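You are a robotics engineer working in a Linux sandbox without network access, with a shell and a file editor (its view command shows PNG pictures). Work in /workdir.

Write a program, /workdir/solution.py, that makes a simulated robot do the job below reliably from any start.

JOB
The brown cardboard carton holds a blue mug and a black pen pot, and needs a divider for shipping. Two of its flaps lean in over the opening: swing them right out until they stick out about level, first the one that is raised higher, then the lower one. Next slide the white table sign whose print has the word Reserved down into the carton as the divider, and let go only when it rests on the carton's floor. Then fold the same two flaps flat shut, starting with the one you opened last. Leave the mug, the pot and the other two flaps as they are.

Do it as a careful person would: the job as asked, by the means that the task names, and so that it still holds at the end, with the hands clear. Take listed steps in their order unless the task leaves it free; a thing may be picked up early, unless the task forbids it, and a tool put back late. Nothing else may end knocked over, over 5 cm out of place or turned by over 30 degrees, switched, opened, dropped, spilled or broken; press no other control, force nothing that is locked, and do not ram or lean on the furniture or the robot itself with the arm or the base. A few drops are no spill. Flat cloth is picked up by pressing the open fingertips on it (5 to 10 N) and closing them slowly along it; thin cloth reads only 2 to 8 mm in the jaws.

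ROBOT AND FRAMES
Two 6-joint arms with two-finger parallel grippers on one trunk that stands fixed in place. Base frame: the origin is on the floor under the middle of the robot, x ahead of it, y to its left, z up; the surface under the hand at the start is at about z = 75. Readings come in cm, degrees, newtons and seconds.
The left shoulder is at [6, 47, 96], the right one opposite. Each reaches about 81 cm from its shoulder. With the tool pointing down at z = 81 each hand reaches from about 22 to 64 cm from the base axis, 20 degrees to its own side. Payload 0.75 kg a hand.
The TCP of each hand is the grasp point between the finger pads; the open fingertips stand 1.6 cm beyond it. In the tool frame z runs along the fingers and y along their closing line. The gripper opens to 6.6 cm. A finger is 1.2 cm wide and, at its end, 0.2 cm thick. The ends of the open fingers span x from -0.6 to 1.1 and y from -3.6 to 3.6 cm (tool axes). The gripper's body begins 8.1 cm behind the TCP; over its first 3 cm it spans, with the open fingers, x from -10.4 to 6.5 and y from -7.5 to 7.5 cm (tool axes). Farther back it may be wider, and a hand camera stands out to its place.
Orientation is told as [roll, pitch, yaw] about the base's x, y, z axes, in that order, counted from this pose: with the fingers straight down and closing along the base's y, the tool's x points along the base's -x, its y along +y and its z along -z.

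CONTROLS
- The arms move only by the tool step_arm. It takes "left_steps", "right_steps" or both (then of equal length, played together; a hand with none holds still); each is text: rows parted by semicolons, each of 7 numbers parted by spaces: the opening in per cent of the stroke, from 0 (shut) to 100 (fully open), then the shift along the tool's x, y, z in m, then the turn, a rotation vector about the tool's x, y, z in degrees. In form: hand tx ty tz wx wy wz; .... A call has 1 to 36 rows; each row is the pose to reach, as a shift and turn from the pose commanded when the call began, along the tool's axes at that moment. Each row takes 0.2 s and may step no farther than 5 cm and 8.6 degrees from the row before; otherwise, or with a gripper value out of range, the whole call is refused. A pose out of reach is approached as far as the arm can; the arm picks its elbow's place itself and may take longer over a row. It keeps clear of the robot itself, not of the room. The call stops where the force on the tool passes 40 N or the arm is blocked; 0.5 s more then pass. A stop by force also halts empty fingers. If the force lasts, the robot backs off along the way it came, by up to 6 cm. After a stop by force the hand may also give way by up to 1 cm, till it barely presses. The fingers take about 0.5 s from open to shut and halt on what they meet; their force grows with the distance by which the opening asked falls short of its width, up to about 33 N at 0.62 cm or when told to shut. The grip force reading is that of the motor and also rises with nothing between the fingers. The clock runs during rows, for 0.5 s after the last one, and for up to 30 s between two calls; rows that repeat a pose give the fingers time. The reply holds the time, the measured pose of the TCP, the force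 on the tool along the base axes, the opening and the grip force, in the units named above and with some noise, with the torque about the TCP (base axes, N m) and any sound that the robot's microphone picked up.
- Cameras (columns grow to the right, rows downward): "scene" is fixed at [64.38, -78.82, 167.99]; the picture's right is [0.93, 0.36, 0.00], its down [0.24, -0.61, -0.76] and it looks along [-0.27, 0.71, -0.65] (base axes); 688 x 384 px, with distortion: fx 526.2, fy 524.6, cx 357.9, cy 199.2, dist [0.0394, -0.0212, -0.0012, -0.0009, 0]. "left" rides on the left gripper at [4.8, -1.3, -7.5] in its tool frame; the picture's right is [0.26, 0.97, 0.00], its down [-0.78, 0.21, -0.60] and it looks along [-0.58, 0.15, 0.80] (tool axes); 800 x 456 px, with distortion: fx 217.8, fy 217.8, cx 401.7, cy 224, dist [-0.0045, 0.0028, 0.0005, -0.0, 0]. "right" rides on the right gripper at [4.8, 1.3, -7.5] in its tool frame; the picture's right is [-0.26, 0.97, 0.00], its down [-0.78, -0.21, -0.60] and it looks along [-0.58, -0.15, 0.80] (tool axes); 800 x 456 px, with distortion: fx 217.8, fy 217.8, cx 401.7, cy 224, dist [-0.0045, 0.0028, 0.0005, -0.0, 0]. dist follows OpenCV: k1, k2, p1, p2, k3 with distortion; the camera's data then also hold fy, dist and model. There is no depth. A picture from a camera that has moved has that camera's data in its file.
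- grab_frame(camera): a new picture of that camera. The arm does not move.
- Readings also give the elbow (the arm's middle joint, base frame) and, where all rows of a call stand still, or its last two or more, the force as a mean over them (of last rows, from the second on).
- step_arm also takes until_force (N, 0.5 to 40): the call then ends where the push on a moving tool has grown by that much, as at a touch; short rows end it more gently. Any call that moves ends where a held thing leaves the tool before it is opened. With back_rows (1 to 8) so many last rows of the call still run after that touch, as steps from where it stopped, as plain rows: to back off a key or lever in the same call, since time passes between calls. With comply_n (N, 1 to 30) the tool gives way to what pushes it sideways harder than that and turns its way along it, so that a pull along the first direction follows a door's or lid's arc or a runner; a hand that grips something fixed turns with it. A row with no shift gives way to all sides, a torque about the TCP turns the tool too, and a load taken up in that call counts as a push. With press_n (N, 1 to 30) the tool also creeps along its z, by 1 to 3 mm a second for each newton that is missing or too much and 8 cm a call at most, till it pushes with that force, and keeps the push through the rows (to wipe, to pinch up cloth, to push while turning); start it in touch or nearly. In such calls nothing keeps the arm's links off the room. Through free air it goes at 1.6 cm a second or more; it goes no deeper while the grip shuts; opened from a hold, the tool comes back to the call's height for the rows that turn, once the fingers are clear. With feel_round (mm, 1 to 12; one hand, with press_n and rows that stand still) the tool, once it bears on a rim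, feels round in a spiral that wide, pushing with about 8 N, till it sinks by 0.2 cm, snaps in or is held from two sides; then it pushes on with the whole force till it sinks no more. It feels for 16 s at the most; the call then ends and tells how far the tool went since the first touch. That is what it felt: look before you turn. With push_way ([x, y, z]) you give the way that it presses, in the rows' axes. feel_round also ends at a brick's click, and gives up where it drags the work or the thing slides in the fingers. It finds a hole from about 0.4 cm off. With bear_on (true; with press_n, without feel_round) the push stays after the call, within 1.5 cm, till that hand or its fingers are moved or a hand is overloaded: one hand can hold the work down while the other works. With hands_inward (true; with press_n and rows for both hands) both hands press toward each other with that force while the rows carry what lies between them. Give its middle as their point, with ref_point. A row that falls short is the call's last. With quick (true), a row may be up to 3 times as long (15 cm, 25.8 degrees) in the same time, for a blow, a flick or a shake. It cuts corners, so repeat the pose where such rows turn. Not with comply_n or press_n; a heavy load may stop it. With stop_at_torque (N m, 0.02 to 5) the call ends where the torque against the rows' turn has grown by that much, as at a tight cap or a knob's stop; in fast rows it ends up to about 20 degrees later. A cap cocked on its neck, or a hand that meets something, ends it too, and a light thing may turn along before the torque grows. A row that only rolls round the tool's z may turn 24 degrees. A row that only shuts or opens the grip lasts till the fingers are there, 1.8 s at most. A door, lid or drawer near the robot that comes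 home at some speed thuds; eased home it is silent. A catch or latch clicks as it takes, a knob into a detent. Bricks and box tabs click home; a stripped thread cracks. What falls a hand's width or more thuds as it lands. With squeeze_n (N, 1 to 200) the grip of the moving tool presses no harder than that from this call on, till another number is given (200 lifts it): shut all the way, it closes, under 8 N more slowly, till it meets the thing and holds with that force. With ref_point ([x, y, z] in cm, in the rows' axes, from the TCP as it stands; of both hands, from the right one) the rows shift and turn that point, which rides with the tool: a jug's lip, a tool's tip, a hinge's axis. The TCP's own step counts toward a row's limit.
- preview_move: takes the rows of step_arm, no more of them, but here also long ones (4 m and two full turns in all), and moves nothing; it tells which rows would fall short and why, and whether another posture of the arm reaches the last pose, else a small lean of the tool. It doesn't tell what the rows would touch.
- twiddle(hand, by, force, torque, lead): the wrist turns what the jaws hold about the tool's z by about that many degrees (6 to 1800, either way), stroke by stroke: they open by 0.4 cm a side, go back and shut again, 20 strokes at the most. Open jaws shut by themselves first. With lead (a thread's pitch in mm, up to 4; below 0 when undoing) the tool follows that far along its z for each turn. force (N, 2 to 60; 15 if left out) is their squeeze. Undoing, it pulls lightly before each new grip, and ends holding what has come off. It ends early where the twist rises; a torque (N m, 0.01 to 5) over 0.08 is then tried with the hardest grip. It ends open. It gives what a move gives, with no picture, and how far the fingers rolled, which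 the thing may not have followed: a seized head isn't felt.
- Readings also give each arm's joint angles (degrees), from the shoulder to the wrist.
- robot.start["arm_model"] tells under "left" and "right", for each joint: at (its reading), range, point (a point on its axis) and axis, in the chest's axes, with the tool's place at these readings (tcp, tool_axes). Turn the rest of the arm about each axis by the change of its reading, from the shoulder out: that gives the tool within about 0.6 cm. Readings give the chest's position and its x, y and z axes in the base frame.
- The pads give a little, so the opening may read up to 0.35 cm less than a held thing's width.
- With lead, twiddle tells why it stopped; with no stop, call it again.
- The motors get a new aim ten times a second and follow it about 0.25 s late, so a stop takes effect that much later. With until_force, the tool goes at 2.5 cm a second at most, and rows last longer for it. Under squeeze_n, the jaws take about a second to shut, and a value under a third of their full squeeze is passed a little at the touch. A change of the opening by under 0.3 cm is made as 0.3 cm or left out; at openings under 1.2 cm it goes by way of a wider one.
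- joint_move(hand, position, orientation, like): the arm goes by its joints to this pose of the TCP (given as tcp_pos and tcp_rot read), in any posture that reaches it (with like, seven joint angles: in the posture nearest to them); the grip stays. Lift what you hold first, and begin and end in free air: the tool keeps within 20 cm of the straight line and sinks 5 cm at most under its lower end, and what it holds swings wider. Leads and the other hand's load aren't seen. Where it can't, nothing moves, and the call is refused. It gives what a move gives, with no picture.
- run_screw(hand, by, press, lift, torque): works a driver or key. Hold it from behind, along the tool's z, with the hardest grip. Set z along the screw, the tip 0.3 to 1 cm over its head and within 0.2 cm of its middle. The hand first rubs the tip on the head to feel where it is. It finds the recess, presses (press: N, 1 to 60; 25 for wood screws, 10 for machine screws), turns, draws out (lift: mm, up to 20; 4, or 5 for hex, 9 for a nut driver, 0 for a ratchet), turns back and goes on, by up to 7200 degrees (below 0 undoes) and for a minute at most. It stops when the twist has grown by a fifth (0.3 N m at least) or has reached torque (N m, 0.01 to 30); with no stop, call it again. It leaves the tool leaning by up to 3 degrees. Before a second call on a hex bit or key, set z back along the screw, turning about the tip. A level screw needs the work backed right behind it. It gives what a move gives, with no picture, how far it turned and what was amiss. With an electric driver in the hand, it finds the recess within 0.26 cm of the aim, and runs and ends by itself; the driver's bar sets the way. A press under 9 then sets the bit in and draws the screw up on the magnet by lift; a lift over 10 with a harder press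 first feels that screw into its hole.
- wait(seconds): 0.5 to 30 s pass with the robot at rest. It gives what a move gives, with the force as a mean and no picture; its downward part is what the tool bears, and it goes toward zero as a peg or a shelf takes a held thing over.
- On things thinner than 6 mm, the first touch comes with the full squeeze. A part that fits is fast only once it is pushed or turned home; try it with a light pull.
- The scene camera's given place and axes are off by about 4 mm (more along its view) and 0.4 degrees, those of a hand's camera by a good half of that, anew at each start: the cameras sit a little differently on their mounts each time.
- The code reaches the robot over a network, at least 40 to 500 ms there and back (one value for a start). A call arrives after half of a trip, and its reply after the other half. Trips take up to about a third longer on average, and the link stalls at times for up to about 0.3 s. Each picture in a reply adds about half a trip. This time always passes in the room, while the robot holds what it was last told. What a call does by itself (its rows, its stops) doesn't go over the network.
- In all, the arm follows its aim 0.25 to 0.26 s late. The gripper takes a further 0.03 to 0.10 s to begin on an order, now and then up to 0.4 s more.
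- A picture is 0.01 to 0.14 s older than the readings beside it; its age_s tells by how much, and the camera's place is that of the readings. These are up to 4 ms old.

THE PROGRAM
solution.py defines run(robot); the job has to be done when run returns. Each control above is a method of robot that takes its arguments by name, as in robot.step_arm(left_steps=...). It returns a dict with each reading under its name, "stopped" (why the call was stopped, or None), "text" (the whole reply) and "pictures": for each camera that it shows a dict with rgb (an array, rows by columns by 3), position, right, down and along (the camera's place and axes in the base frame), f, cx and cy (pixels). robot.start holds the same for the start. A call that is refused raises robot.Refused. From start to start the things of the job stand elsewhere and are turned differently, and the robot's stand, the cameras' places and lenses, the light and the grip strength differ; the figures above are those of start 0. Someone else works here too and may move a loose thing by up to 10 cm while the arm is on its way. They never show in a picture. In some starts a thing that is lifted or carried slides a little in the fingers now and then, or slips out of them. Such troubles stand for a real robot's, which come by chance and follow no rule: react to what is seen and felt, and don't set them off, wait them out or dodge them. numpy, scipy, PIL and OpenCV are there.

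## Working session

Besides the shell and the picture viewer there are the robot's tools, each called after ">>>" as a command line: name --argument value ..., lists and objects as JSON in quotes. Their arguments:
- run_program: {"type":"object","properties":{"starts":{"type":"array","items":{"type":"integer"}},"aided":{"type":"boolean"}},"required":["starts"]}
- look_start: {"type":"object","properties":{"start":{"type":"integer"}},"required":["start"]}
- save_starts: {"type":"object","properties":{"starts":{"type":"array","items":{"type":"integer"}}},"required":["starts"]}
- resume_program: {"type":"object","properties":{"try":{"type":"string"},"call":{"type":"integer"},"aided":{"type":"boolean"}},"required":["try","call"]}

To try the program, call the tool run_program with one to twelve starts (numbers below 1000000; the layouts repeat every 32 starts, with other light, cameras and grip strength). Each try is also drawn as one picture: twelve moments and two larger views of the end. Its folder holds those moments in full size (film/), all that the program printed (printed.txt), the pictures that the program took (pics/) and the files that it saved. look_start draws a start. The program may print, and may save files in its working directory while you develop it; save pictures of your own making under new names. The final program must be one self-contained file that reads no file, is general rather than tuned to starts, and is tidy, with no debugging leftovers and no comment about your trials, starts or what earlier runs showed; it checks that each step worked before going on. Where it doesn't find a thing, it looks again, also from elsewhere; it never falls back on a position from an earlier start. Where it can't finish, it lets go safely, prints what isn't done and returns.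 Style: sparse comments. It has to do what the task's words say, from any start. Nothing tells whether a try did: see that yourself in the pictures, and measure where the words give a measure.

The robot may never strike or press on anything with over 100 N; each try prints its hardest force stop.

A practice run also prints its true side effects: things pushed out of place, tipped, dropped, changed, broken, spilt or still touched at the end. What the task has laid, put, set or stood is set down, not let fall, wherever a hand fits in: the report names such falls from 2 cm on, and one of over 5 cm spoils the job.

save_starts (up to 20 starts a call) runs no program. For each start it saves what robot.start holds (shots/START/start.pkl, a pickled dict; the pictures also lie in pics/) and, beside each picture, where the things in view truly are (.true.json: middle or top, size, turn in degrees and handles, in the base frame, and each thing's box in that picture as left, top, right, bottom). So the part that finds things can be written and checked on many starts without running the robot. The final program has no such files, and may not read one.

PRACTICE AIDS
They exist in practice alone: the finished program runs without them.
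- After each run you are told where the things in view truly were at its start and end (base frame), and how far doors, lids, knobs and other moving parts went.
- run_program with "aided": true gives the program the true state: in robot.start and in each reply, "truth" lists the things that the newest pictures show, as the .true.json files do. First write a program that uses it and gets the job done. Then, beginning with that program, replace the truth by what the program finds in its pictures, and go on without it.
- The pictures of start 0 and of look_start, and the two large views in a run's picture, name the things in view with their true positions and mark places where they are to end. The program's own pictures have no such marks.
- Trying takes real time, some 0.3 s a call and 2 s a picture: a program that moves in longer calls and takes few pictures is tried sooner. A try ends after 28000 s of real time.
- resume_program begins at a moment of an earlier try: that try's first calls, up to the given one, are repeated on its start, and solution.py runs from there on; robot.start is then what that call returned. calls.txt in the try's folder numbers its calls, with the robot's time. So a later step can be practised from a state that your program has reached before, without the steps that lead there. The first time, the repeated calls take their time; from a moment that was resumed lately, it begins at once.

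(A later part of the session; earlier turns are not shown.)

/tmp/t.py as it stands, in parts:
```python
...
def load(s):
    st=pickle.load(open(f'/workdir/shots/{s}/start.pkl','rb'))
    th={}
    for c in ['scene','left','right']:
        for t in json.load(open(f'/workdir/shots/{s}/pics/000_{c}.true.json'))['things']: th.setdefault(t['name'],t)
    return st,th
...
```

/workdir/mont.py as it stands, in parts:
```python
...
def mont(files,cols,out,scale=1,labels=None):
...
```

View /workdir/pics/o.png

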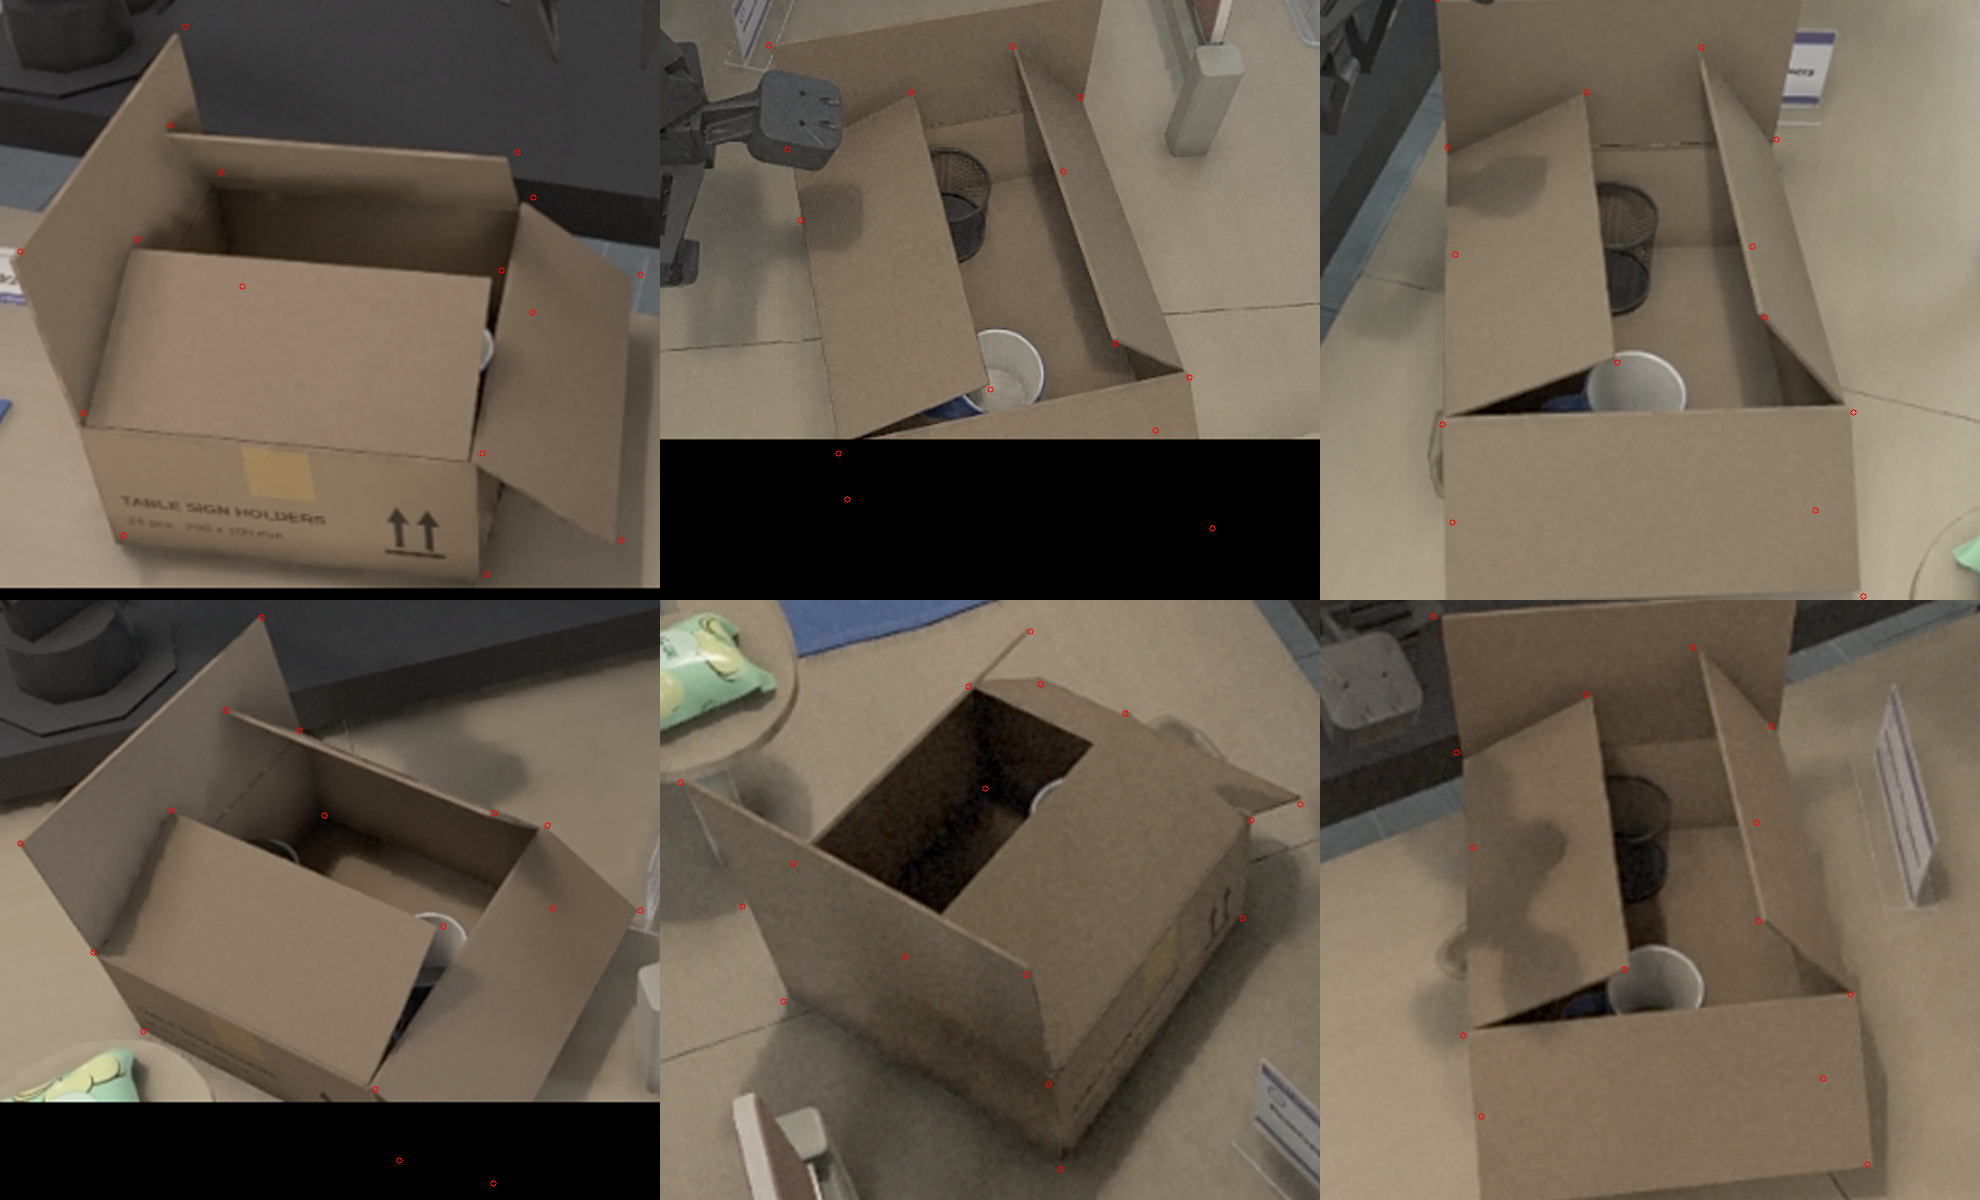

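```bash
cd /workdir; ls; ls dev runs; wc -l dev/*.py; cat dev/p1_math.py dev/p2_world.py
```

```text
dev
mont.py
pics
runs
shots
solution.py
start0
tab.py
dev:
base.py
e1.py
e2.py
e3.py
kin.py
p1_math.py
p2_world.py
p3_plan.py
t2.py
t3.py
t4.py
t5.py
t6.py
t7.py
t_kin.py
util.py

runs:
002_start1
004_start0
005_start0
006_start0
007_start1
   65 dev/base.py
   22 dev/e1.py
   17 dev/e2.py
  122 dev/e3.py
   64 dev/kin.py
  105 dev/p1_math.py
  139 dev/p2_world.py
  211 dev/p3_plan.py
   20 dev/t2.py
   17 dev/t3.py
   17 dev/t4.py
   20 dev/t5.py
   16 dev/t6.py
   17 dev/t7.py
   12 dev/t_kin.py
   20 dev/util.py
  884 total
"""Open a carton's two leaning flaps, stand the Reserved sign in it as a divider, and shut them again.

Lengths are in cm and angles in degrees. A pose is a 4 x 4 matrix in the base frame.
"""
import cv2
import numpy as np
from scipy.spatial.transform import Rotation

TABLE = 75.0
UP = np.array([0.0, 0.0, 1.0])


class Trouble(Exception):
    """A step could not be done."""


# ---------------------------------------------------------------- geometry

def spin(axis, angle):
    """Poses turned about the x, y or z axis (0, 1, 2)."""
    a = np.radians(angle)
    i, j = (axis + 1) % 3, (axis + 2) % 3
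    T = np.broadcast_to(np.eye(4), np.shape(a) + (4, 4)).copy()
    T[..., i, i] = T[..., j, j] = np.cos(a)
    T[..., j, i] = np.sin(a)
    T[..., i, j] = -T[..., j, i]
    return T


def shift(x=0.0, y=0.0, z=0.0):
    v = np.stack(np.broadcast_arrays(x, y, z), -1)
    T = np.broadcast_to(np.eye(4), v.shape[:-1] + (4, 4)).copy()
    T[..., :3, 3] = v
    return T


def twist(v):
    """Pose from a shift and a rotation vector."""
    T = shift(*v[:3])
    T[:3, :3] = Rotation.from_rotvec(v[3:], degrees=True).as_matrix()
    return T


def untwist(T):
    return np.r_[T[:3, 3], Rotation.from_matrix(T[:3, :3]).as_rotvec(degrees=True)]


def inv(T):
    out = np.array(T)
    out[..., :3, :3] = np.swapaxes(T[..., :3, :3], -1, -2)
    out[..., :3, 3] = -(out[..., :3, :3] @ T[..., :3, 3:])[..., 0]
    return out


def carry(T, points):
    return points @ np.swapaxes(T[..., :3, :3], -1, -2) + T[..., None, :3, 3]


def apart(A, B):
    """Distance and angle between two poses."""
    v = untwist(inv(A) @ B)
    return np.linalg.norm(v[:3]), np.linalg.norm(v[3:])


def lack(value, wanted):
    return np.maximum(wanted - value, 0.0)


def block(lo, hi, T=np.eye(4)):
    """A solid: the inverse of its middle's pose, and its half sizes."""
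    lo, hi = np.minimum(lo, hi), np.maximum(lo, hi)
    return inv(T @ shift(*(lo + hi) / 2)).astype(np.float32), ((hi - lo) / 2).astype(np.float32)


def distance(points, solids):
    """Distance from points to the nearest solid, negative inside."""
    flat = np.ascontiguousarray(points.reshape(-1, 3).T, np.float32)
    best = np.full(flat.shape[1], 99.0, np.float32)
    for T, half in solids:
        d = np.abs(T[:3, :3] @ flat + T[:3, 3:]) - half[:, None]
        inside = np.minimum(np.maximum(np.maximum(d[0], d[1]), d[2]), 0)
        d = np.maximum(d, 0) ** 2
        best = np.minimum(best, np.sqrt(d[0] + d[1] + d[2]) + inside)
    return best.reshape(points.shape[:-1])


def minimise(cost, lo, hi, size=100, rounds=60, seeds=(), seed=0):
    """Differential evolution; cost takes one candidate a row."""
    rng = np.random.default_rng(seed)
    lo, hi = np.asarray(lo, float), np.asarray(hi, float)
    X = np.vstack([np.reshape(seeds, (-1, len(lo))), rng.uniform(lo, hi, (size, len(lo)))])
    C = cost(X)
    keep = np.argsort(C)[:size]
    X, C = X[keep], C[keep]
    for _ in range(rounds):
        elite = X[np.argsort(C)[rng.integers(size // 6, size=size)]]
        a, b = rng.integers(size, size=(2, size))
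        trial = X + rng.uniform(0.35, 0.9, (size, 1)) * (elite - X + X[a] - X[b])
        trial = np.clip(np.where(rng.random(X.shape) < 0.9, trial, X), lo, hi)
        tried = cost(trial)
        better = tried < C
        X[better], C[better] = trial[better], tried[better]
    return X[C.argmin()], C.min()


# ---------------------------------------------------------------- the things

class Carton:
    """Its y runs across the two side flaps (0, 1), its x to the upright (2) and the hanging (3) end flap.

    A flap's angle is 0 upright, 90 level outward and -90 shut.
    """
    HALF_X, HALF_Y, HEIGHT, FLOOR, CARD = 14.3, 14.5, 14.0, 0.4, 0.3
    # per flap: way out, hinge's distance from the middle, hinge's height, half width, length
    FLAPS = [(-90, 14.35, 13.5, 13.9, 13.6), (90, 14.35, 13.5, 13.9, 13.6),
             (0, 14.15, 14.0, 14.5, 15.2), (180, 14.15, 14.0, 14.5, 12.9)]

    def __init__(self, x, y, yaw, *angles):
        self.state = np.array([x, y, yaw, *angles], float)
        self.pose = shift(x, y, TABLE) @ spin(2, yaw)
        self.angles = self.state[3:]

    def with_flap(self, i, angle):
        state = self.state.copy()
        state[3 + i] = angle
        return Carton(*state)

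    def flap(self, i, angle=None):
        """Flap's frame: x is the way it opens, y its hinge, z runs to its free edge."""
        way, out, high = self.FLAPS[i][:3]
        return self.pose @ spin(2, way) @ shift(out, 0, high) @ spin(1, self.angles[i] if angle is None else angle)

    def flap_solid(self, i):
        half, length = self.FLAPS[i][3:]
        return block([-self.CARD / 2, -half, 0], [self.CARD / 2, half, length], self.flap(i))

    def solids(self, without=None):
        a, b, h, t = self.HALF_X, self.HALF_Y, self.HEIGHT, self.CARD
        out = [self.flap_solid(i) for i in range(4) if i != without]
        for s in (-1, 1):
            out.append(block([s * a, -b, 0], [s * (a - t), b, h], self.pose))
            out.append(block([-a, s * b, 0], [a, s * (b - t), h - 0.5], self.pose))
        out.append(block([5.5, -3.5, 0], [13.5, 3.5, 10.2], self.pose))
        out.append(block([-5.6, -3.5, 0], [-13.5, 3.5, 10.0], self.pose))
        out.append(block([-8.8, 0, 0], [-10.2, 7.8, 9.0], self.pose))
        return out


class Sign:
    """Its frame lies in the middle of its foot: x runs along it, z up."""
    HALF, FOOT, HEIGHT = 10.0, 2.5, 10.8
    BALLS = np.array([[x, y, z, 0.3] for x in (-9.8, -5, 0, 5, 9.8)
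                      for y, z in ((-2.3, 0.2), (2.3, 0.2), (0, 3.5), (0, 7), (0, 10.6))])

    @classmethod
    def solids(cls, T):
        return [block([-cls.HALF, -0.3, 0], [cls.HALF, 0.3, cls.HEIGHT], T),
                block([-cls.HALF, -cls.FOOT, 0], [cls.HALF, cls.FOOT, 0.4], T)]

    @classmethod
    def grip(cls, along, depth, slant, turned):
        """Tool pose in the sign's frame for a grip on its top edge."""
        return shift(along, 0, cls.HEIGHT - depth) @ spin(1, slant + 180) @ spin(2, 180.0 * np.round(turned))


DESK = block([-50, -200, TABLE - 50], [200, 200, TABLE])
STAND = [block([-25, -62, 70], [15, 62, 84]), block([-14, -4, 80], [-2, 4, 190])]


# ---------------------------------------------------------------- the arms

class Arm:
    """Kinematics and shape of one arm. A joint vector holds the six moving joints."""
    CROOK, OPEN = 11.23, 6.6
    # balls (x, y, z, radius) in the tool frame
    FINGER = np.array([[0.2, 0.2, 1.1, 0.55], [0.1, 0.55, -0.4, 1.0], [-0.8, 0.9, -2.2, 1.1], [0.8, 0.9, -2.2, 1.1],
                       [-1.4, 1.45, -4.3, 1.45], [1.4, 1.45, -4.3, 1.45]])
    BODY = np.array([[0, y, -8.4, 2.3] for y in (-6, -3, 0, 3, 6)] + [
        [5.0, 0, -7.7, 2.0], [-8.6, 0, -11, 3.3], [-4.5, 0, -12, 2.2], [-1, 0, -11.5, 3.2],
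        [0, 0, -15.5, 3.2], [0, 0, -20, 3.8]])

    def __init__(self, start, side):
        model = start['arm_model'][side]
        points = np.array(model['point'] + [model['tcp']]) @ np.array(start['chest axes']) + start['chest position']
        self.side = side
        self.mirror = -1.0 if side == 'left' else 1.0
        self.shoulder = points[1]
        self.upper, self.fore, self.hand = np.linalg.norm(np.diff(points[[1, 3, 5, 7]], axis=0), axis=1)
        self.lo, self.hi = np.array(model['range'])[[0, 1, 3, 4, 5, 6]].T + [[8], [-8]]
        # one branch only: elbow up, wrist bent and away from its singular pose
        self.lo[2], self.lo[4], self.hi[4] = self.CROOK + 12, 10, 120

    def links(self, q):
        """Tool poses, elbows and wrists."""
        q, m = np.asarray(q, float), self.mirror
        base = shift(*self.shoulder) @ spin(2, m * q[..., 0])
        elbow = base @ spin(1, q[..., 1] + self.CROOK - 90) @ shift(self.upper)
        wrist = elbow @ spin(1, q[..., 2] - self.CROOK) @ shift(self.fore)
        tool = wrist @ spin(0, m * q[..., 3]) @ spin(1, q[..., 4]) @ spin(0, m * q[..., 5])
        return tool @ (shift(self.hand) @ spin(1, 90)), elbow[..., :3, 3], wrist[..., :3, 3]

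    def tool(self, q):
        return self.links(q)[0]

    def solve(self, T):
        """Joints for tool poses, and the reach left over."""
        v = T[..., :3, 3] - self.hand * T[..., :3, 2] - self.shoulder
        d, a, b = np.linalg.norm(v, axis=-1), self.upper, self.fore
        bend = np.arccos(np.clip((d * d - a * a - b * b) / (2 * a * b), -1, 1))
        yaw = np.arctan2(v[..., 1], v[..., 0])
        rise = np.arcsin(v[..., 2] / d) + np.arctan2(b * np.sin(bend), a + b * np.cos(bend))
        W = spin(1, np.degrees(rise - bend)) @ spin(2, -np.degrees(yaw)) @ T @ spin(1, -90)
        q = np.stack([self.mirror * yaw, np.pi / 2 - rise, bend,
                      self.mirror * np.arctan2(W[..., 1, 0], -W[..., 2, 0]),
                      np.arccos(np.clip(W[..., 0, 0], -1, 1)),
                      self.mirror * np.arctan2(W[..., 0, 1], W[..., 0, 2])], -1)
        return np.degrees(q) + [0, -self.CROOK, self.CROOK, 0, 0, 0], a + b - d

    def strain(self, q, spare):
        """Penalty for poses near the end of the reach or of a joint's range."""
        beyond = (lack(q, self.lo + 6) + lack(self.hi - 6, q))[..., [0, 1, 3, 4, 5]].sum(-1)
        return 0.3 * lack(spare, 3.0) ** 2 + 40 * lack(spare, 0.8) + 0.05 * beyond ** 2

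    def shape(self, width=0.0, held=None):
        """Balls that make up the hand, with the sign if it is held at that pose in the tool frame."""
        balls = [(self.FINGER + [0, width / 2, 0, 0]) * [1, s, 1, 1] for s in (1, -1)] + [self.BODY]
        if held is not None:
            balls.append(np.c_[carry(held, Sign.BALLS[:, :3]), Sign.BALLS[:, 3]])
        return np.vstack(balls)

    def balls(self, q, shape):
        """Middles and radii of balls that cover the hand and the links."""
        T, elbow, wrist = self.links(q)
        part = np.linspace(0, 0.83, 6)[:, None]
        fore = elbow[..., None, :] + part * (wrist - elbow)[..., None, :]
        upper = self.shoulder + part[3:] * (elbow - self.shoulder)[..., None, :]
        radii = np.r_[shape[:, 3], 4.5, 3.5, 3.2, 3.2, 4.0, 4.0, 3.5, 3.5, 3.5]
        return np.concatenate([carry(T, shape[:, :3]), fore, upper], -2), radii

    def clearance(self, q, shape, solids):
        middles, radii = self.balls(q, shape)
        return (distance(middles, solids) - radii).min(-1)
```

```bash
cd /workdir; cat dev/p3_plan.py
```

```text
# ---------------------------------------------------------------- planning

def crowding(gap, wanted=3.5):
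    return 0.4 * lack(gap, wanted) ** 2 + 15 * lack(gap, 1.3)


def plan_stroke(arm, finger, carton, i, goal, room, seed=0):
    """Joint path along which the hand swings flap i to the goal angle, and its cost.

    Finger 0 pushes with the shut hand, 1 or -1 with that finger of the open hand. The fingertip stays
    well inside the flap's edges; where, and how the tool leans, varies smoothly over the swing.
    The first and last poses stand off from the flap.
    """
    half, length = Carton.FLAPS[i][3:]
    begin = carton.angles[i]
    way = np.sign(goal - begin)
    shape, solids = arm.shape(Arm.OPEN * abs(finger)), carton.solids(without=i) + room
    slab = [block([-0.15, -half, 0], [0.15, half, length])]
    tip = np.array([0.2, finger * Arm.OPEN / 2, 1.6])
    ridges = np.array([[x, y, -6.1] for x in (-2.8, 2.6) for y in ((0.4 * finger, 2.6 * finger) if finger else (-2.6, 2.6))])
    pushing = np.r_[[finger >= 0] * 6, [finger <= 0] * 6, [False] * (len(shape) - 3)]

    def poses(X, steps):
        t = np.linspace(0, 1, steps)[:, None]
        flap = carton.flap(i, begin + t[:, 0] * (goal - begin))
        knots = np.hstack([(1 - t) ** 2, 2 * t * (1 - t), t ** 2]) @ X.reshape(-1, 3, 5)
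        along, radius, lean, sway, roll = np.moveaxis(knots, -1, 0)
        at = (flap @ shift(0, along, radius))[..., :3, 3]
        heading = np.degrees(np.arctan2(at[..., 1] - arm.shoulder[1], at[..., 0] - arm.shoulder[0]))
        T = spin(2, heading) @ spin(1, -lean) @ spin(0, sway) @ spin(1, 180) @ spin(2, roll)
        x, y, z = np.moveaxis(ridges @ np.swapaxes(T[..., :3, :3], -1, -2) @ flap[:, :3, :3], -1, 0)

        def overlap(grown):
            side = (half + grown - np.sign(y) * along[..., None]) / (np.abs(y) + 1e-6)
            end = (length + grown - radius[..., None]) / np.maximum(z, 1e-6)
            return np.maximum(way * x * np.minimum(np.minimum(side, end), 1), 0).max(-1)

        T[..., :3, 3] = at - T[..., :3, :3] @ tip - way * (overlap(0) + 0.15)[..., None] * flap[:, :3, 0]
        order = np.r_[0, :steps, steps - 1]
        T, flap = T[:, order], flap[order]
        for end in (0, -1):
            T[:, end, :3, 3] -= way * 2.2 * flap[end, :3, 0]
        return T, flap, radius, (overlap(0.5) - overlap(-1.5)) / 2

    def cost(X):
        T, flap, radius, slope = poses(X, 4 + int(abs(goal - begin) / 18))
        q, spare = arm.solve(T)
        middles, radii = arm.balls(q, shape)
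        others = (distance(middles, solids) - radii).min(-1)
        own = distance(carry(inv(flap), middles), slab) - radii
        each = arm.strain(q, spare) + crowding(others) + crowding(own[..., ~pushing].min(-1), 2.6)
        touch = 2 * lack(0.3, slope) ** 2 + 20 * lack(1.3, slope) + 0.04 * lack(radius, 10) ** 2
        return (each.mean(-1) + each.max(-1) + touch.mean(-1) + touch.max(-1) + 0.1 * lack(radius[:, -1], 10) ** 2
                + lack(own[:, 0, pushing].min(-1), 1.8) ** 2 + 2e-4 * (np.diff(q, axis=1) ** 2).sum((1, 2)))

    lo, hi = [-half + 2.5, 5, -45, -90, -180], [half - 2.5, length - 2.5, 100, 90, 180]
    steady = np.tile(np.random.default_rng(seed).uniform(lo, hi, (1500, 5)), 3)
    best, least = minimise(cost, lo * 3, hi * 3, 80, 70, steady, seed)
    return arm.solve(poses(best[None], 25)[0][0])[0], least


def plan_swing(arms, carton, i, goal, room):
    """The longest good stroke toward the goal: arm, finger, joint path and the angle it ends at."""
    begin, found = carton.angles[i], []
    parts = max(1, min(6, round(abs(goal - begin) / 25)))
    for share in np.arange(parts, 0, -1) / parts:
        end = begin + share * (goal - begin)
        middle = carton.flap(i, (begin + end) / 2)[:3, 3]
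        for finger in (0, 1, -1):
            for arm in sorted(arms, key=lambda arm: np.linalg.norm(middle - arm.shoulder)):
                if np.linalg.norm(middle - arm.shoulder) > 88:
                    continue
                path, cost = plan_stroke(arm, finger, carton, i, end, room)
                found.append((cost + 0.3 * abs(finger) + 3 * (1 - share) + (share < 1), arm, finger, path, end))
                best = min(found, key=lambda option: option[0])
                if best[0] < 1.2 + 3 * (1 - share) + (share < 1):
                    return best
    if not found:
        raise Trouble('the flap is out of reach')
    return best


def plan_transit(arm, a, b, shape, solids, seed=0):
    """Joint path from a to b that keeps clear of the solids, and the clearance along it."""
    t = (1 - np.cos(np.linspace(0, np.pi, 32)))[:, None] / 2
    bulge = np.hstack([6.75 * t * (1 - t) ** 2, 6.75 * t * t * (1 - t), np.sqrt(t) * (1 - t) ** 4, np.sqrt(1 - t) * t ** 4])
    lo, hi = np.minimum(arm.lo, np.minimum(a, b)), np.maximum(arm.hi, np.maximum(a, b))

    def paths(X):
        return np.clip(a + t * (b - a) + bulge @ X.reshape(-1, 4, 6), lo, hi)

    def cost(X):
        q = paths(X)
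        middles, radii = arm.balls(q, shape)
        gap = (distance(middles, solids) - radii).min(-1)
        steps = np.linalg.norm(np.diff(middles[:, :, 0], axis=1), axis=-1)
        near = crowding(gap[:, 1:-1] - 0.15 * steps[:, 1:], 5.0)
        return near.mean(-1) + 0.3 * near.max(-1) + 0.01 * steps.sum(-1) + 2e-4 * (np.diff(q, axis=1) ** 2).sum((1, 2))

    span = np.tile([40, 50, 50, 50, 50, 40], 4)
    rng = np.random.default_rng(seed)
    seeds = np.vstack([np.zeros(24), rng.uniform(-1, 1, (200, 24)) * span * rng.uniform(0, 0.7, (200, 1))])
    best, _ = minimise(cost, -span, span, 50, 45, seeds, seed)
    path = paths(best[None])[0]
    return path, arm.clearance(path, shape, solids)


def pose_cost(arm, T, shape, solids):
    q, spare = arm.solve(T)
    return arm.strain(q, spare) + crowding(arm.clearance(q, shape, solids), 3.0)


def hand_gap(A, a, B, b):
    """Least gap between two sets of balls carried by the poses A and B."""
    between = carry(A, a[:, :3])[..., :, None, :] - carry(B, b[:, :3])[..., None, :, :]
    return (np.linalg.norm(between, axis=-1) - a[:, 3, None] - b[:, 3]).min((-1, -2))


def places(carton, count):
    """Poses for the sign between the mug and the pot, with a cost for being off the ideal."""
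    rng = np.random.default_rng(0)
    off = rng.uniform(-1, 1, (count, 4)) * np.linspace(0, 1, count)[:, None] ** 0.5 * [1.5, 2.0, 20, 9]
    off = np.vstack([off, off])
    T = (carton.pose @ shift(off[:, 0], off[:, 1], Carton.FLOOR + Sign.FOOT * np.sin(np.radians(np.abs(off[:, 3]))))
         @ spin(2, off[:, 2] + np.repeat([90, -90], count)) @ spin(0, off[:, 3]))
    gap = (distance(carry(T, Sign.BALLS[:, :3]), carton.solids()) - Sign.BALLS[:, 3]).min(-1)
    return T, ((off / [1.2, 1.5, 9, 3.5]) ** 2).sum(-1) + 2 * lack(gap, 2.6) ** 2


def place_costs(arm, grips, carton, room, count):
    """For each grip, the best place for the sign and its cost."""
    T, off = places(carton, count)
    tools = T @ grips[:, None]
    cost = off + sum(arm.strain(*arm.solve(shift(0, 0, up) @ tools)) for up in (-0.5, 3))
    good = cost < cost.min(1, keepdims=True) + 12
    good &= cost < cost.min() + 60
    cost[~good] = 1e3
    q = arm.solve(tools[good])[0]
    cost[good] += crowding(arm.clearance(q, arm.shape(2.0), carton.solids() + room), 3.0)
    return T[cost.argmin(1)], cost.min(1)


def way_out(sign, carton):
    """The short level shift after which the sign can be lifted past the flaps."""
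    heading, far = np.meshgrid(np.radians(np.arange(0, 360, 15)), np.arange(0, 22, 1.5))
    moves = np.stack([far * np.cos(heading), far * np.sin(heading), 0 * far], -1).reshape(-1, 1, 1, 3)
    points, solids = carry(sign, Sign.BALLS[:, :3]), carton.solids()
    sliding = distance(points + moves * np.linspace(0, 1, 6)[:, None, None], solids).min(-1)
    rising = distance(points + moves + UP * np.arange(0, 16, 2)[:, None, None], solids).min((1, 2))
    cost = 0.1 * far.ravel() + lack(rising, 3.0) ** 2 + 3 * lack(sliding.min(1), min(sliding[0, 0], 2.0))
    return shift(*moves[cost.argmin(), 0, 0])


def all_grips(arm):
    """Grips on the sign's top edge, and what speaks against each."""
    along, depth, slant, turned = np.reshape(np.meshgrid(
        np.linspace(-8, 8, 9), [2.0, 3.2], np.linspace(-50, 50, 11), [0, 1]), (4, -1))
    grips = Sign.grip(along, depth, slant, turned)
    gap = (distance(carry(grips, Arm.BODY[:, :3]), Sign.solids(np.eye(4))) - Arm.BODY[:, 3]).min(-1)
    cost = (along / 6) ** 2 + (slant / 45) ** 2 + 0.3 * (3.2 - depth) + 2 * lack(gap, 1.8) ** 2
    return grips[gap > 0.8], cost[gap > 0.8]


def pick_costs(arm, grips, sign, carton, room):
    out, solids, shape = way_out(sign, carton), carton.solids() + room, arm.shape(Arm.OPEN)
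    tools = sign @ grips
    return (pose_cost(arm, tools, shape, solids) + pose_cost(arm, tools @ shift(0, 0, -6), shape, solids)
            + arm.strain(*arm.solve(shift(0, 0, 3) @ out @ tools)))


def plan_sign(arms, sign, carton, room):
    """Which arm picks the sign up and by which grip, and which one sets it down."""
    grips, own = all_grips(arms[0])
    pick = [own + pick_costs(arm, grips, sign, carton, room) for arm in arms]
    place = [place_costs(arm, grips, carton, room, 120)[1] for arm in arms]
    gap = np.array([hand_gap(grip, arms[0].shape(), grips, arms[0].shape(Arm.OPEN)) for grip in grips])
    options = []
    for a, arm in enumerate(arms):
        direct = pick[a] + place[a]
        options.append((direct.min(), arm, grips[direct.argmin()], arm, None))
        passed = 4 + pick[a][:, None] + own + place[1 - a] + crowding(gap, 4.0)
        first, second = np.unravel_index(passed.argmin(), passed.shape)
        options.append((passed.min(), arm, grips[first], arms[1 - a], grips[second]))
    return min(options, key=lambda option: option[0])


def plan_handover(giver, held, taker, grip, solids):
    """Pose of the sign at which both hands reach their grips, and its cost."""
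    holding, opened = giver.shape(0, held), taker.shape(Arm.OPEN)

    def pose(X):
        return shift(*X[:, :3].T) @ spin(2, X[:, 3]) @ spin(1, X[:, 4]) @ spin(0, X[:, 5])

    def cost(X):
        T = pose(X)
        total = ((X[:, 4:] / [25, 12]) ** 2).sum(-1) + 0.03 * (X[:, 2] - TABLE)
        clouds = []
        for arm, tool, shape in ((giver, T @ inv(held), holding), (taker, T @ grip, opened),
                                 (taker, T @ grip @ shift(0, 0, -7), opened)):
            q, spare = arm.solve(tool)
            middles, radii = arm.balls(q, shape)
            total += arm.strain(q, spare - 2) + crowding((distance(middles, solids) - radii).min(-1), 5.0)
            clouds.append((middles[:, -9:], radii[-9:]))
        (a, ra), (b, rb) = clouds[:2]
        return total + crowding((np.linalg.norm(a[:, :, None] - b[:, None], axis=-1) - ra[:, None] - rb).min((1, 2)), 6)

    lo, hi = [22, -30, TABLE + 4, -200, -40, -30], [60, 30, 125, 200, 40, 30]
    best, least = minimise(cost, lo, hi, 100, 50, np.random.default_rng(0).uniform(lo, hi, (1500, 6)))
    return pose(best[None])[0], least
```

```bash
cd /workdir; cat dev/e3.py; cat dev/util.py; cat mont.py
```

```text
import pickle
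LOG = []
FLIP = spin(1, 180)
def read_pose(r, side):
    T = shift(*r[side + '_tcp_pos'])
    T[:3, :3] = Rotation.from_euler('xyz', r[side + '_tcp_rot'], degrees=True).as_matrix()
    return T @ FLIP

class Hand(Arm):
    def __init__(s, robot, side):
        super().__init__(robot.start, side)
        s.robot = robot; s.read(robot.start); s.aim = s.pose.copy(); s.grip = 100; s.held = None
        s.goal = s.q.copy()
        s.home = np.array([-10, -35, 100, 0, 110, -10.])
    def read(s, r):
        global LAST
        LAST = r
        s.pose = read_pose(r, s.side); s.q = np.delete(r[s.side + '_joint angles'], 2); s.width = r[s.side + '_width']; s.force = np.array(r[s.side + '_contact_force'])
    def sync(s):
        T = s.tool(s.goal)
        r = s.robot.joint_move(hand=s.side, position=T[:3, 3].tolist(), orientation=Rotation.from_matrix((T @ FLIP)[:3, :3]).as_euler('xyz', degrees=True).tolist(), like=np.insert(s.goal, 2, 0).tolist())
        s.read(r); s.aim = T
    def follow(s, path, pace=3.0, chunk=36, tag='', hold=0, **kw):
        path = np.vstack([s.goal, path]); T = s.tool(path)
        d = np.array([apart(a, b) for a, b in zip(T, T[1:])])
        load = np.r_[0, np.cumsum(np.maximum(np.maximum(d[:, 0] / pace, d[:, 1] / min(7.5, 3 * pace)), np.abs(np.diff(path, axis=0)).max(1) / 9) + 1e-6)]
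        at = np.linspace(0, load[-1], int(np.ceil(load[-1])) + 1)[1:]
        qs = np.array([np.interp(at, load, j) for j in path.T]).T
        qs = np.vstack([qs] + [qs[-1]] * hold)
        for k in range(0, len(qs), chunk):
            part = qs[k:k + chunk]; Ts = s.tool(part)
            rows = ';'.join('%.1f %.5f %.5f %.5f %.3f %.3f %.3f' % (s.grip, *(untwist(inv(s.aim) @ t) / [100, 100, 100, 1, 1, 1])) for t in Ts)
            r = s.robot.step_arm(**{s.side + '_steps': rows}, **kw); s.read(r)
            LOG.append(dict(side=s.side, before=s.goal, rows=part, q=s.q, F=s.force, tag=tag, held=s.held is not None, text=r['text'], truth=r.get('truth')))
            s.aim, s.goal = Ts[-1], part[-1]
            extra = [l for l in r['text'].split('\n') if not l.startswith(('t:', 'left_', 'right_', 'chest', 'left joints', 'right joints'))]
            if r['stopped'] or extra: print('NOTE', tag, r['stopped'], extra)
            if r['stopped']:
                s.aim, s.goal = s.pose.copy(), s.q.copy(); return False
        return True
    def line(s, T, **kw):
        v = untwist(inv(s.tool(s.goal)) @ T)
        return s.follow(s.solve(np.array([s.tool(s.goal) @ twist(v * t) for t in np.linspace(0, 1, 8)[1:]]))[0], **kw)
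    def jaws(s, grip):
        s.grip = grip; s.follow(s.goal[None], hold=3, tag='jaws')
    def go(s, q, solids, **kw):
        path, gap = plan_transit(s, s.goal, q, s.shape(6.6 * s.grip / 100, s.held), solids)
        print('  transit', s.side, 'gap %.1f %.1f %.1f' % (gap[0], gap.min(), gap[-1]))
        return s.follow(path, **kw)
    def solids(s):
        m, r = s.balls(s.goal, s.shape(s.width))
        return [block(c - k, c + k) for c, k in zip(m[12:], r[12:])]
    def show(s, tag):
        print(tag, s.side, 't', LAST['t'], 'err', np.round(s.pose[:3, 3] - s.aim[:3, 3], 1), '%.1f deg' % apart(s.pose, s.aim)[1], 'F', s.force, 'w', s.width, brief())

KNOWN = {}
def truth():
    for t in LAST.get('truth', []): KNOWN[t['name']] = t
    return KNOWN
def brief():
    t = truth(); g = t['table sign']
    return [t['carton %s flap' % k]['now'] for k in ('near', 'far', 'wall') if 'carton %s flap' % k in t], t['carton far flap']['pivot'][:2], g['centre'], g['yaw'], g['tilt']
def true_carton():
    t = truth(); a, b = np.array(t['carton near flap']['pivot']), np.array(t['carton far flap']['pivot'])
    return Carton(*((a + b) / 2)[:2], np.degrees(np.arctan2(*(b - a)[[1, 0]])) - 90, t['carton near flap']['now'], t['carton far flap']['now'], 3, 128.2)
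def true_sign():
    g = truth()['table sign']; return shift(*g['centre'][:2], g['centre'][2] - 5.4) @ spin(2, g['yaw'])
PICS = []
def snap(robot, tag, *cams):
    global LAST
    for c in cams:
        LAST = robot.grab_frame(camera=c); truth()
        PICS.append(dict(tag=tag, cam=c, r=LAST))

def run(robot):
    try: job(robot)
    finally: pickle.dump((LOG, PICS), open('log.pkl', 'wb'))

def job(robot):
    np.set_printoptions(linewidth=200, precision=1, suppress=True)
    arms = [Hand(robot, k) for k in ('left', 'right')]
    room = [DESK] + STAND
    for h in arms:
        h.line(shift(0, 0, 3) @ h.pose) if h.solve(shift(0, 0, 3) @ h.pose)[1] > 1 else None
        h.go(h.home, true_carton().solids() + room); h.sync()
    def swing(i, goal, extra):
        for _ in range(5):
            snap(robot, 'flap', 'scene'); C = true_carton()
            if abs(C.angles[i] - goal) < 6: return
            cost, h, finger, path, end = plan_swing(arms, C, i, goal, room + extra)
            print('swing', i, C.angles[i], end, h.side, finger, 'cost %.1f' % cost)
            h.grip = 100 * abs(finger)
            h.go(path[0], C.solids() + room + extra); h.show('ready'); snap(robot, 'ready', 'scene', h.side)
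            for k in range(1, 26, 5):
                h.follow(path[k:k + 5], pace=1.5, tag='stroke'); h.show('  a=%.0f' % (C.angles[i] + (end - C.angles[i]) * (k + 3) / 24))
            h.follow(path[-1:], tag='off'); h.show('off')
            h.go(h.home, C.with_flap(i, end).solids() + room + extra)
    swing(0, 95, Sign.solids(true_sign())); swing(1, 71, Sign.solids(true_sign()))
    C, S = true_carton(), true_sign(); solids = C.solids() + room
    cost, A, ga, B, gb = plan_sign(arms, S, C, room)
    print('sign', cost, A.side, untwist(ga), B.side, gb is not None and untwist(gb))
    A.grip = 100
    A.go(A.solve(S @ ga @ shift(0, 0, -6))[0], solids + Sign.solids(S)); A.show('pre'); snap(robot, 'pregrasp', 'scene', A.side)
    A.line(S @ ga, pace=1.5); A.show('at'); snap(robot, 'grasp', A.side); A.jaws(0); A.show('shut'); A.held = inv(ga)
    A.line(shift(0, 0, 0.8) @ way_out(S, C) @ S @ ga, pace=1.5); A.show('out')
    A.line(shift(0, 0, 3) @ A.aim, pace=1.5); A.show('up'); snap(robot, 'up', 'scene', A.side)
    if gb is not None:
        T, hc = plan_handover(A, A.held, B, gb, solids)
        A.go(A.solve(T @ ga)[0], solids); A.show('offer'); print(untwist(T))
        T = A.pose @ A.held
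        B.grip = 100; B.go(B.solve(T @ gb @ shift(0, 0, -7))[0], solids + A.solids() + Sign.solids(T)); B.show('pre'); snap(robot, 'pretake', 'scene', B.side)
        B.line(T @ gb, pace=1.5); B.show('at'); B.jaws(0); B.show('shut'); snap(robot, 'both', 'scene'); A.jaws(100); A.held = None; B.held = inv(B.pose) @ T
        A.line(A.aim @ shift(0, 0, -6)); A.go(A.home, solids + B.solids() + Sign.solids(T)); B.show('taken'); snap(robot, 'taken', 'scene', B.side)
    T, pc = place_costs(B, inv(B.held)[None], C, room, 2000); tool = T[0] @ inv(B.held)
    print('place', pc, untwist(T[0]))
    B.go(B.solve(shift(0, 0, 3) @ tool)[0], solids, pace=2); B.show('over'); snap(robot, 'over', 'scene', B.side, (arms[0] if B is arms[1] else arms[1]).side)
    for z in (2, 1, 0.5, 0, -0.5, -1, -1.5):
        B.line(shift(0, 0, z) @ tool, tag='down'); B.show('z=%.1f' % z)
    B.jaws(35); B.held = None; B.show('open')
    B.line(B.aim @ shift(0, 0, -5)); B.go(B.home, solids + Sign.solids(T[0])); B.show('left')
    swing(1, -90, Sign.solids(T[0])); swing(0, -90, Sign.solids(T[0]))
    snap(robot, 'end', 'scene')
import pickle,json,sys
sys.path.insert(0,'/workdir')
from mont import mont
def load(s):
    st=pickle.load(open(f'/workdir/shots/{s}/start.pkl','rb'))
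    th={}
    for c in ['scene','left','right']:
        for t in json.load(open(f'/workdir/shots/{s}/pics/000_{c}.true.json'))['things']: th.setdefault(t['name'],t)
    return st,th
def true_carton(th):
    a,b=np.array(th['carton near flap']['pivot']),np.array(th['carton far flap']['pivot'])
    c=(a+b)/2; y=b-a
    yaw=np.degrees(np.arctan2(y[1],y[0]))-90
    if 'open carton' in th: c=(c+th['open carton']['centre'])/2
    return np.array([c[0],c[1],(yaw+180)%360-180])
def proj(pic,P):
    v=P-pic['position']; x=v@pic['right']/(v@pic['along']); y=v@pic['down']/(v@pic['along'])
    k1,k2,p1,p2,k3=pic['dist']; r=x*x+y*y; f=1+k1*r+k2*r*r
    return np.stack([pic['f']*(x*f+2*p1*x*y+p2*(r+2*x*x))+pic['cx'],pic['fy']*(y*f+p1*(r+2*y*y)+2*p2*x*y)+pic['cy']],-1)
def bright(rgb,g=0.7): return (255*(rgb[...,::-1]/255.)**g).astype(np.uint8)
import cv2,numpy as np,sys
def mont(files,cols,out,scale=1,labels=None):
    ims=[cv2.imread(f) if isinstance(f,str) else f for f in files]
    h=max(i.shape[0] for i in ims); w=max(i.shape[1] for i in ims)
    rows=(len(ims)+cols-1)//cols
    M=np.zeros((rows*h,cols*w,3),np.uint8)
    for k,i in enumerate(ims):
        i=i.copy()
        if labels: cv2.putText(i,str(labels[k]),(5,22),0,0.8,(0,255,255),2)
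        M[k//cols*h:k//cols*h+i.shape[0],k%cols*w:k%cols*w+i.shape[1]]=i
    if scale!=1: M=cv2.resize(M,None,fx=scale,fy=scale,interpolation=cv2.INTER_AREA if scale<1 else cv2.INTER_CUBIC)
    cv2.imwrite(out,M)
if __name__=='__main__':
    for k in range(4):
        r=range(k*8,k*8+8)
        mont([f'shots/{s}/pics/000_scene.png' for s in r],3,f'pics/m{k}.png',1,list(r))
```

```bash
cd /workdir; ls runs/007_start1 runs/007_start1/pics | head -80; cat > /tmp/v.py <<'E'
import pickle,sys,cv2,numpy as np
sys.path.insert(0,'/workdir')
from mont import mont
L,P=pickle.load(open('runs/007_start1/log.pkl','rb'))
print([(p['tag'],p['cam']) for p in P])
print(P[1]['r'].keys()); 
print({k:(v if k!='rgb' else v.shape) for k,v in P[2]['r']['pictures'][P[2]['cam']].items()})
ims=[p['r']['pictures'][p['cam']]['rgb'][...,::-1].copy() for p in P if p['cam']!='scene']
lab=[p['tag']+' '+p['cam'] for p in P if p['cam']!='scene']
mont(ims,2,'pics/o.png',1,lab)
E
python3 /tmp/v.py
```

```text
runs/007_start1:
calls.txt
film
film.png
log.pkl
pics
printed.txt
solution.py

runs/007_start1/pics:
000_left.json
000_left.png
000_right.json
000_right.png
000_scene.json
000_scene.png
007_scene.json
007_scene.png
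010_scene.json
010_scene.png
011_right.json
011_right.png
021_scene.json
021_scene.png
022_scene.json
022_scene.png
025_scene.json
025_scene.png
026_right.json
026_right.png
036_scene.json
036_scene.png
039_scene.json
039_scene.png
040_left.json
040_left.png
042_left.json
042_left.png
047_scene.json
047_scene.png
048_left.json
048_left.png
054_scene.json
054_scene.png
055_right.json
055_right.png
058_scene.json
058_scene.png
063_scene.json
063_scene.png
064_right.json
064_right.png
067_scene.json
067_scene.png
068_right.json
068_right.png
069_left.json
069_left.png
082_scene.json
082_scene.png
085_scene.json
085_scene.png
086_right.json
086_right.png
095_scene.json
095_scene.png
098_scene.json
098_scene.png
099_right.json
099_right.png
108_scene.json
108_scene.png
109_scene.json
109_scene.png
111_scene.json
111_scene.png
112_left.json
112_left.png
121_scene.json
121_scene.png
[('flap', 'scene'), ('ready', 'scene'), ('ready', 'right'), ('flap', 'scene'), ('flap', 'scene'), ('ready', 'scene'), ('ready', 'right'), ('flap', 'scene'), ('pregrasp', 'scene'), ('pregrasp', 'left'), ('grasp', 'left'), ('up', 'scene'), ('up', 'left'), ('pretake', 'scene'), ('pretake', 'right'), ('both', 'scene'), ('taken', 'scene'), ('taken', 'right'), ('over', 'scene'), ('over', 'right'), ('over', 'left'), ('flap', 'scene'), ('ready', 'scene'), ('ready', 'right'), ('flap', 'scene'), ('ready', 'scene'), ('ready', 'right'), ('flap', 'scene'), ('flap', 'scene'), ('ready', 'scene'), ('ready', 'left'), ('flap', 'scene'), ('end', 'scene')]
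dict_keys(['stopped', 'text', 'taken', 'truth', 'pictures'])
{'position': array([ 47.13, -16.34, 105.31]), 'right': array([ 0.6841,  0.7201, -0.1159]), 'down': array([ 0.7221, -0.691 , -0.0318]), 'along': array([-0.1029, -0.0619, -0.9928]), 'f': 217.8, 'cx': 401.7, 'cy': 224.0, 'fy': 217.8, 'dist': array([-0.0045,  0.0028,  0.0005, -0.    ,  0.    ]), 'model': 'radial', 'age_s': 0.089, 'rgb': (456, 800, 3)}
```

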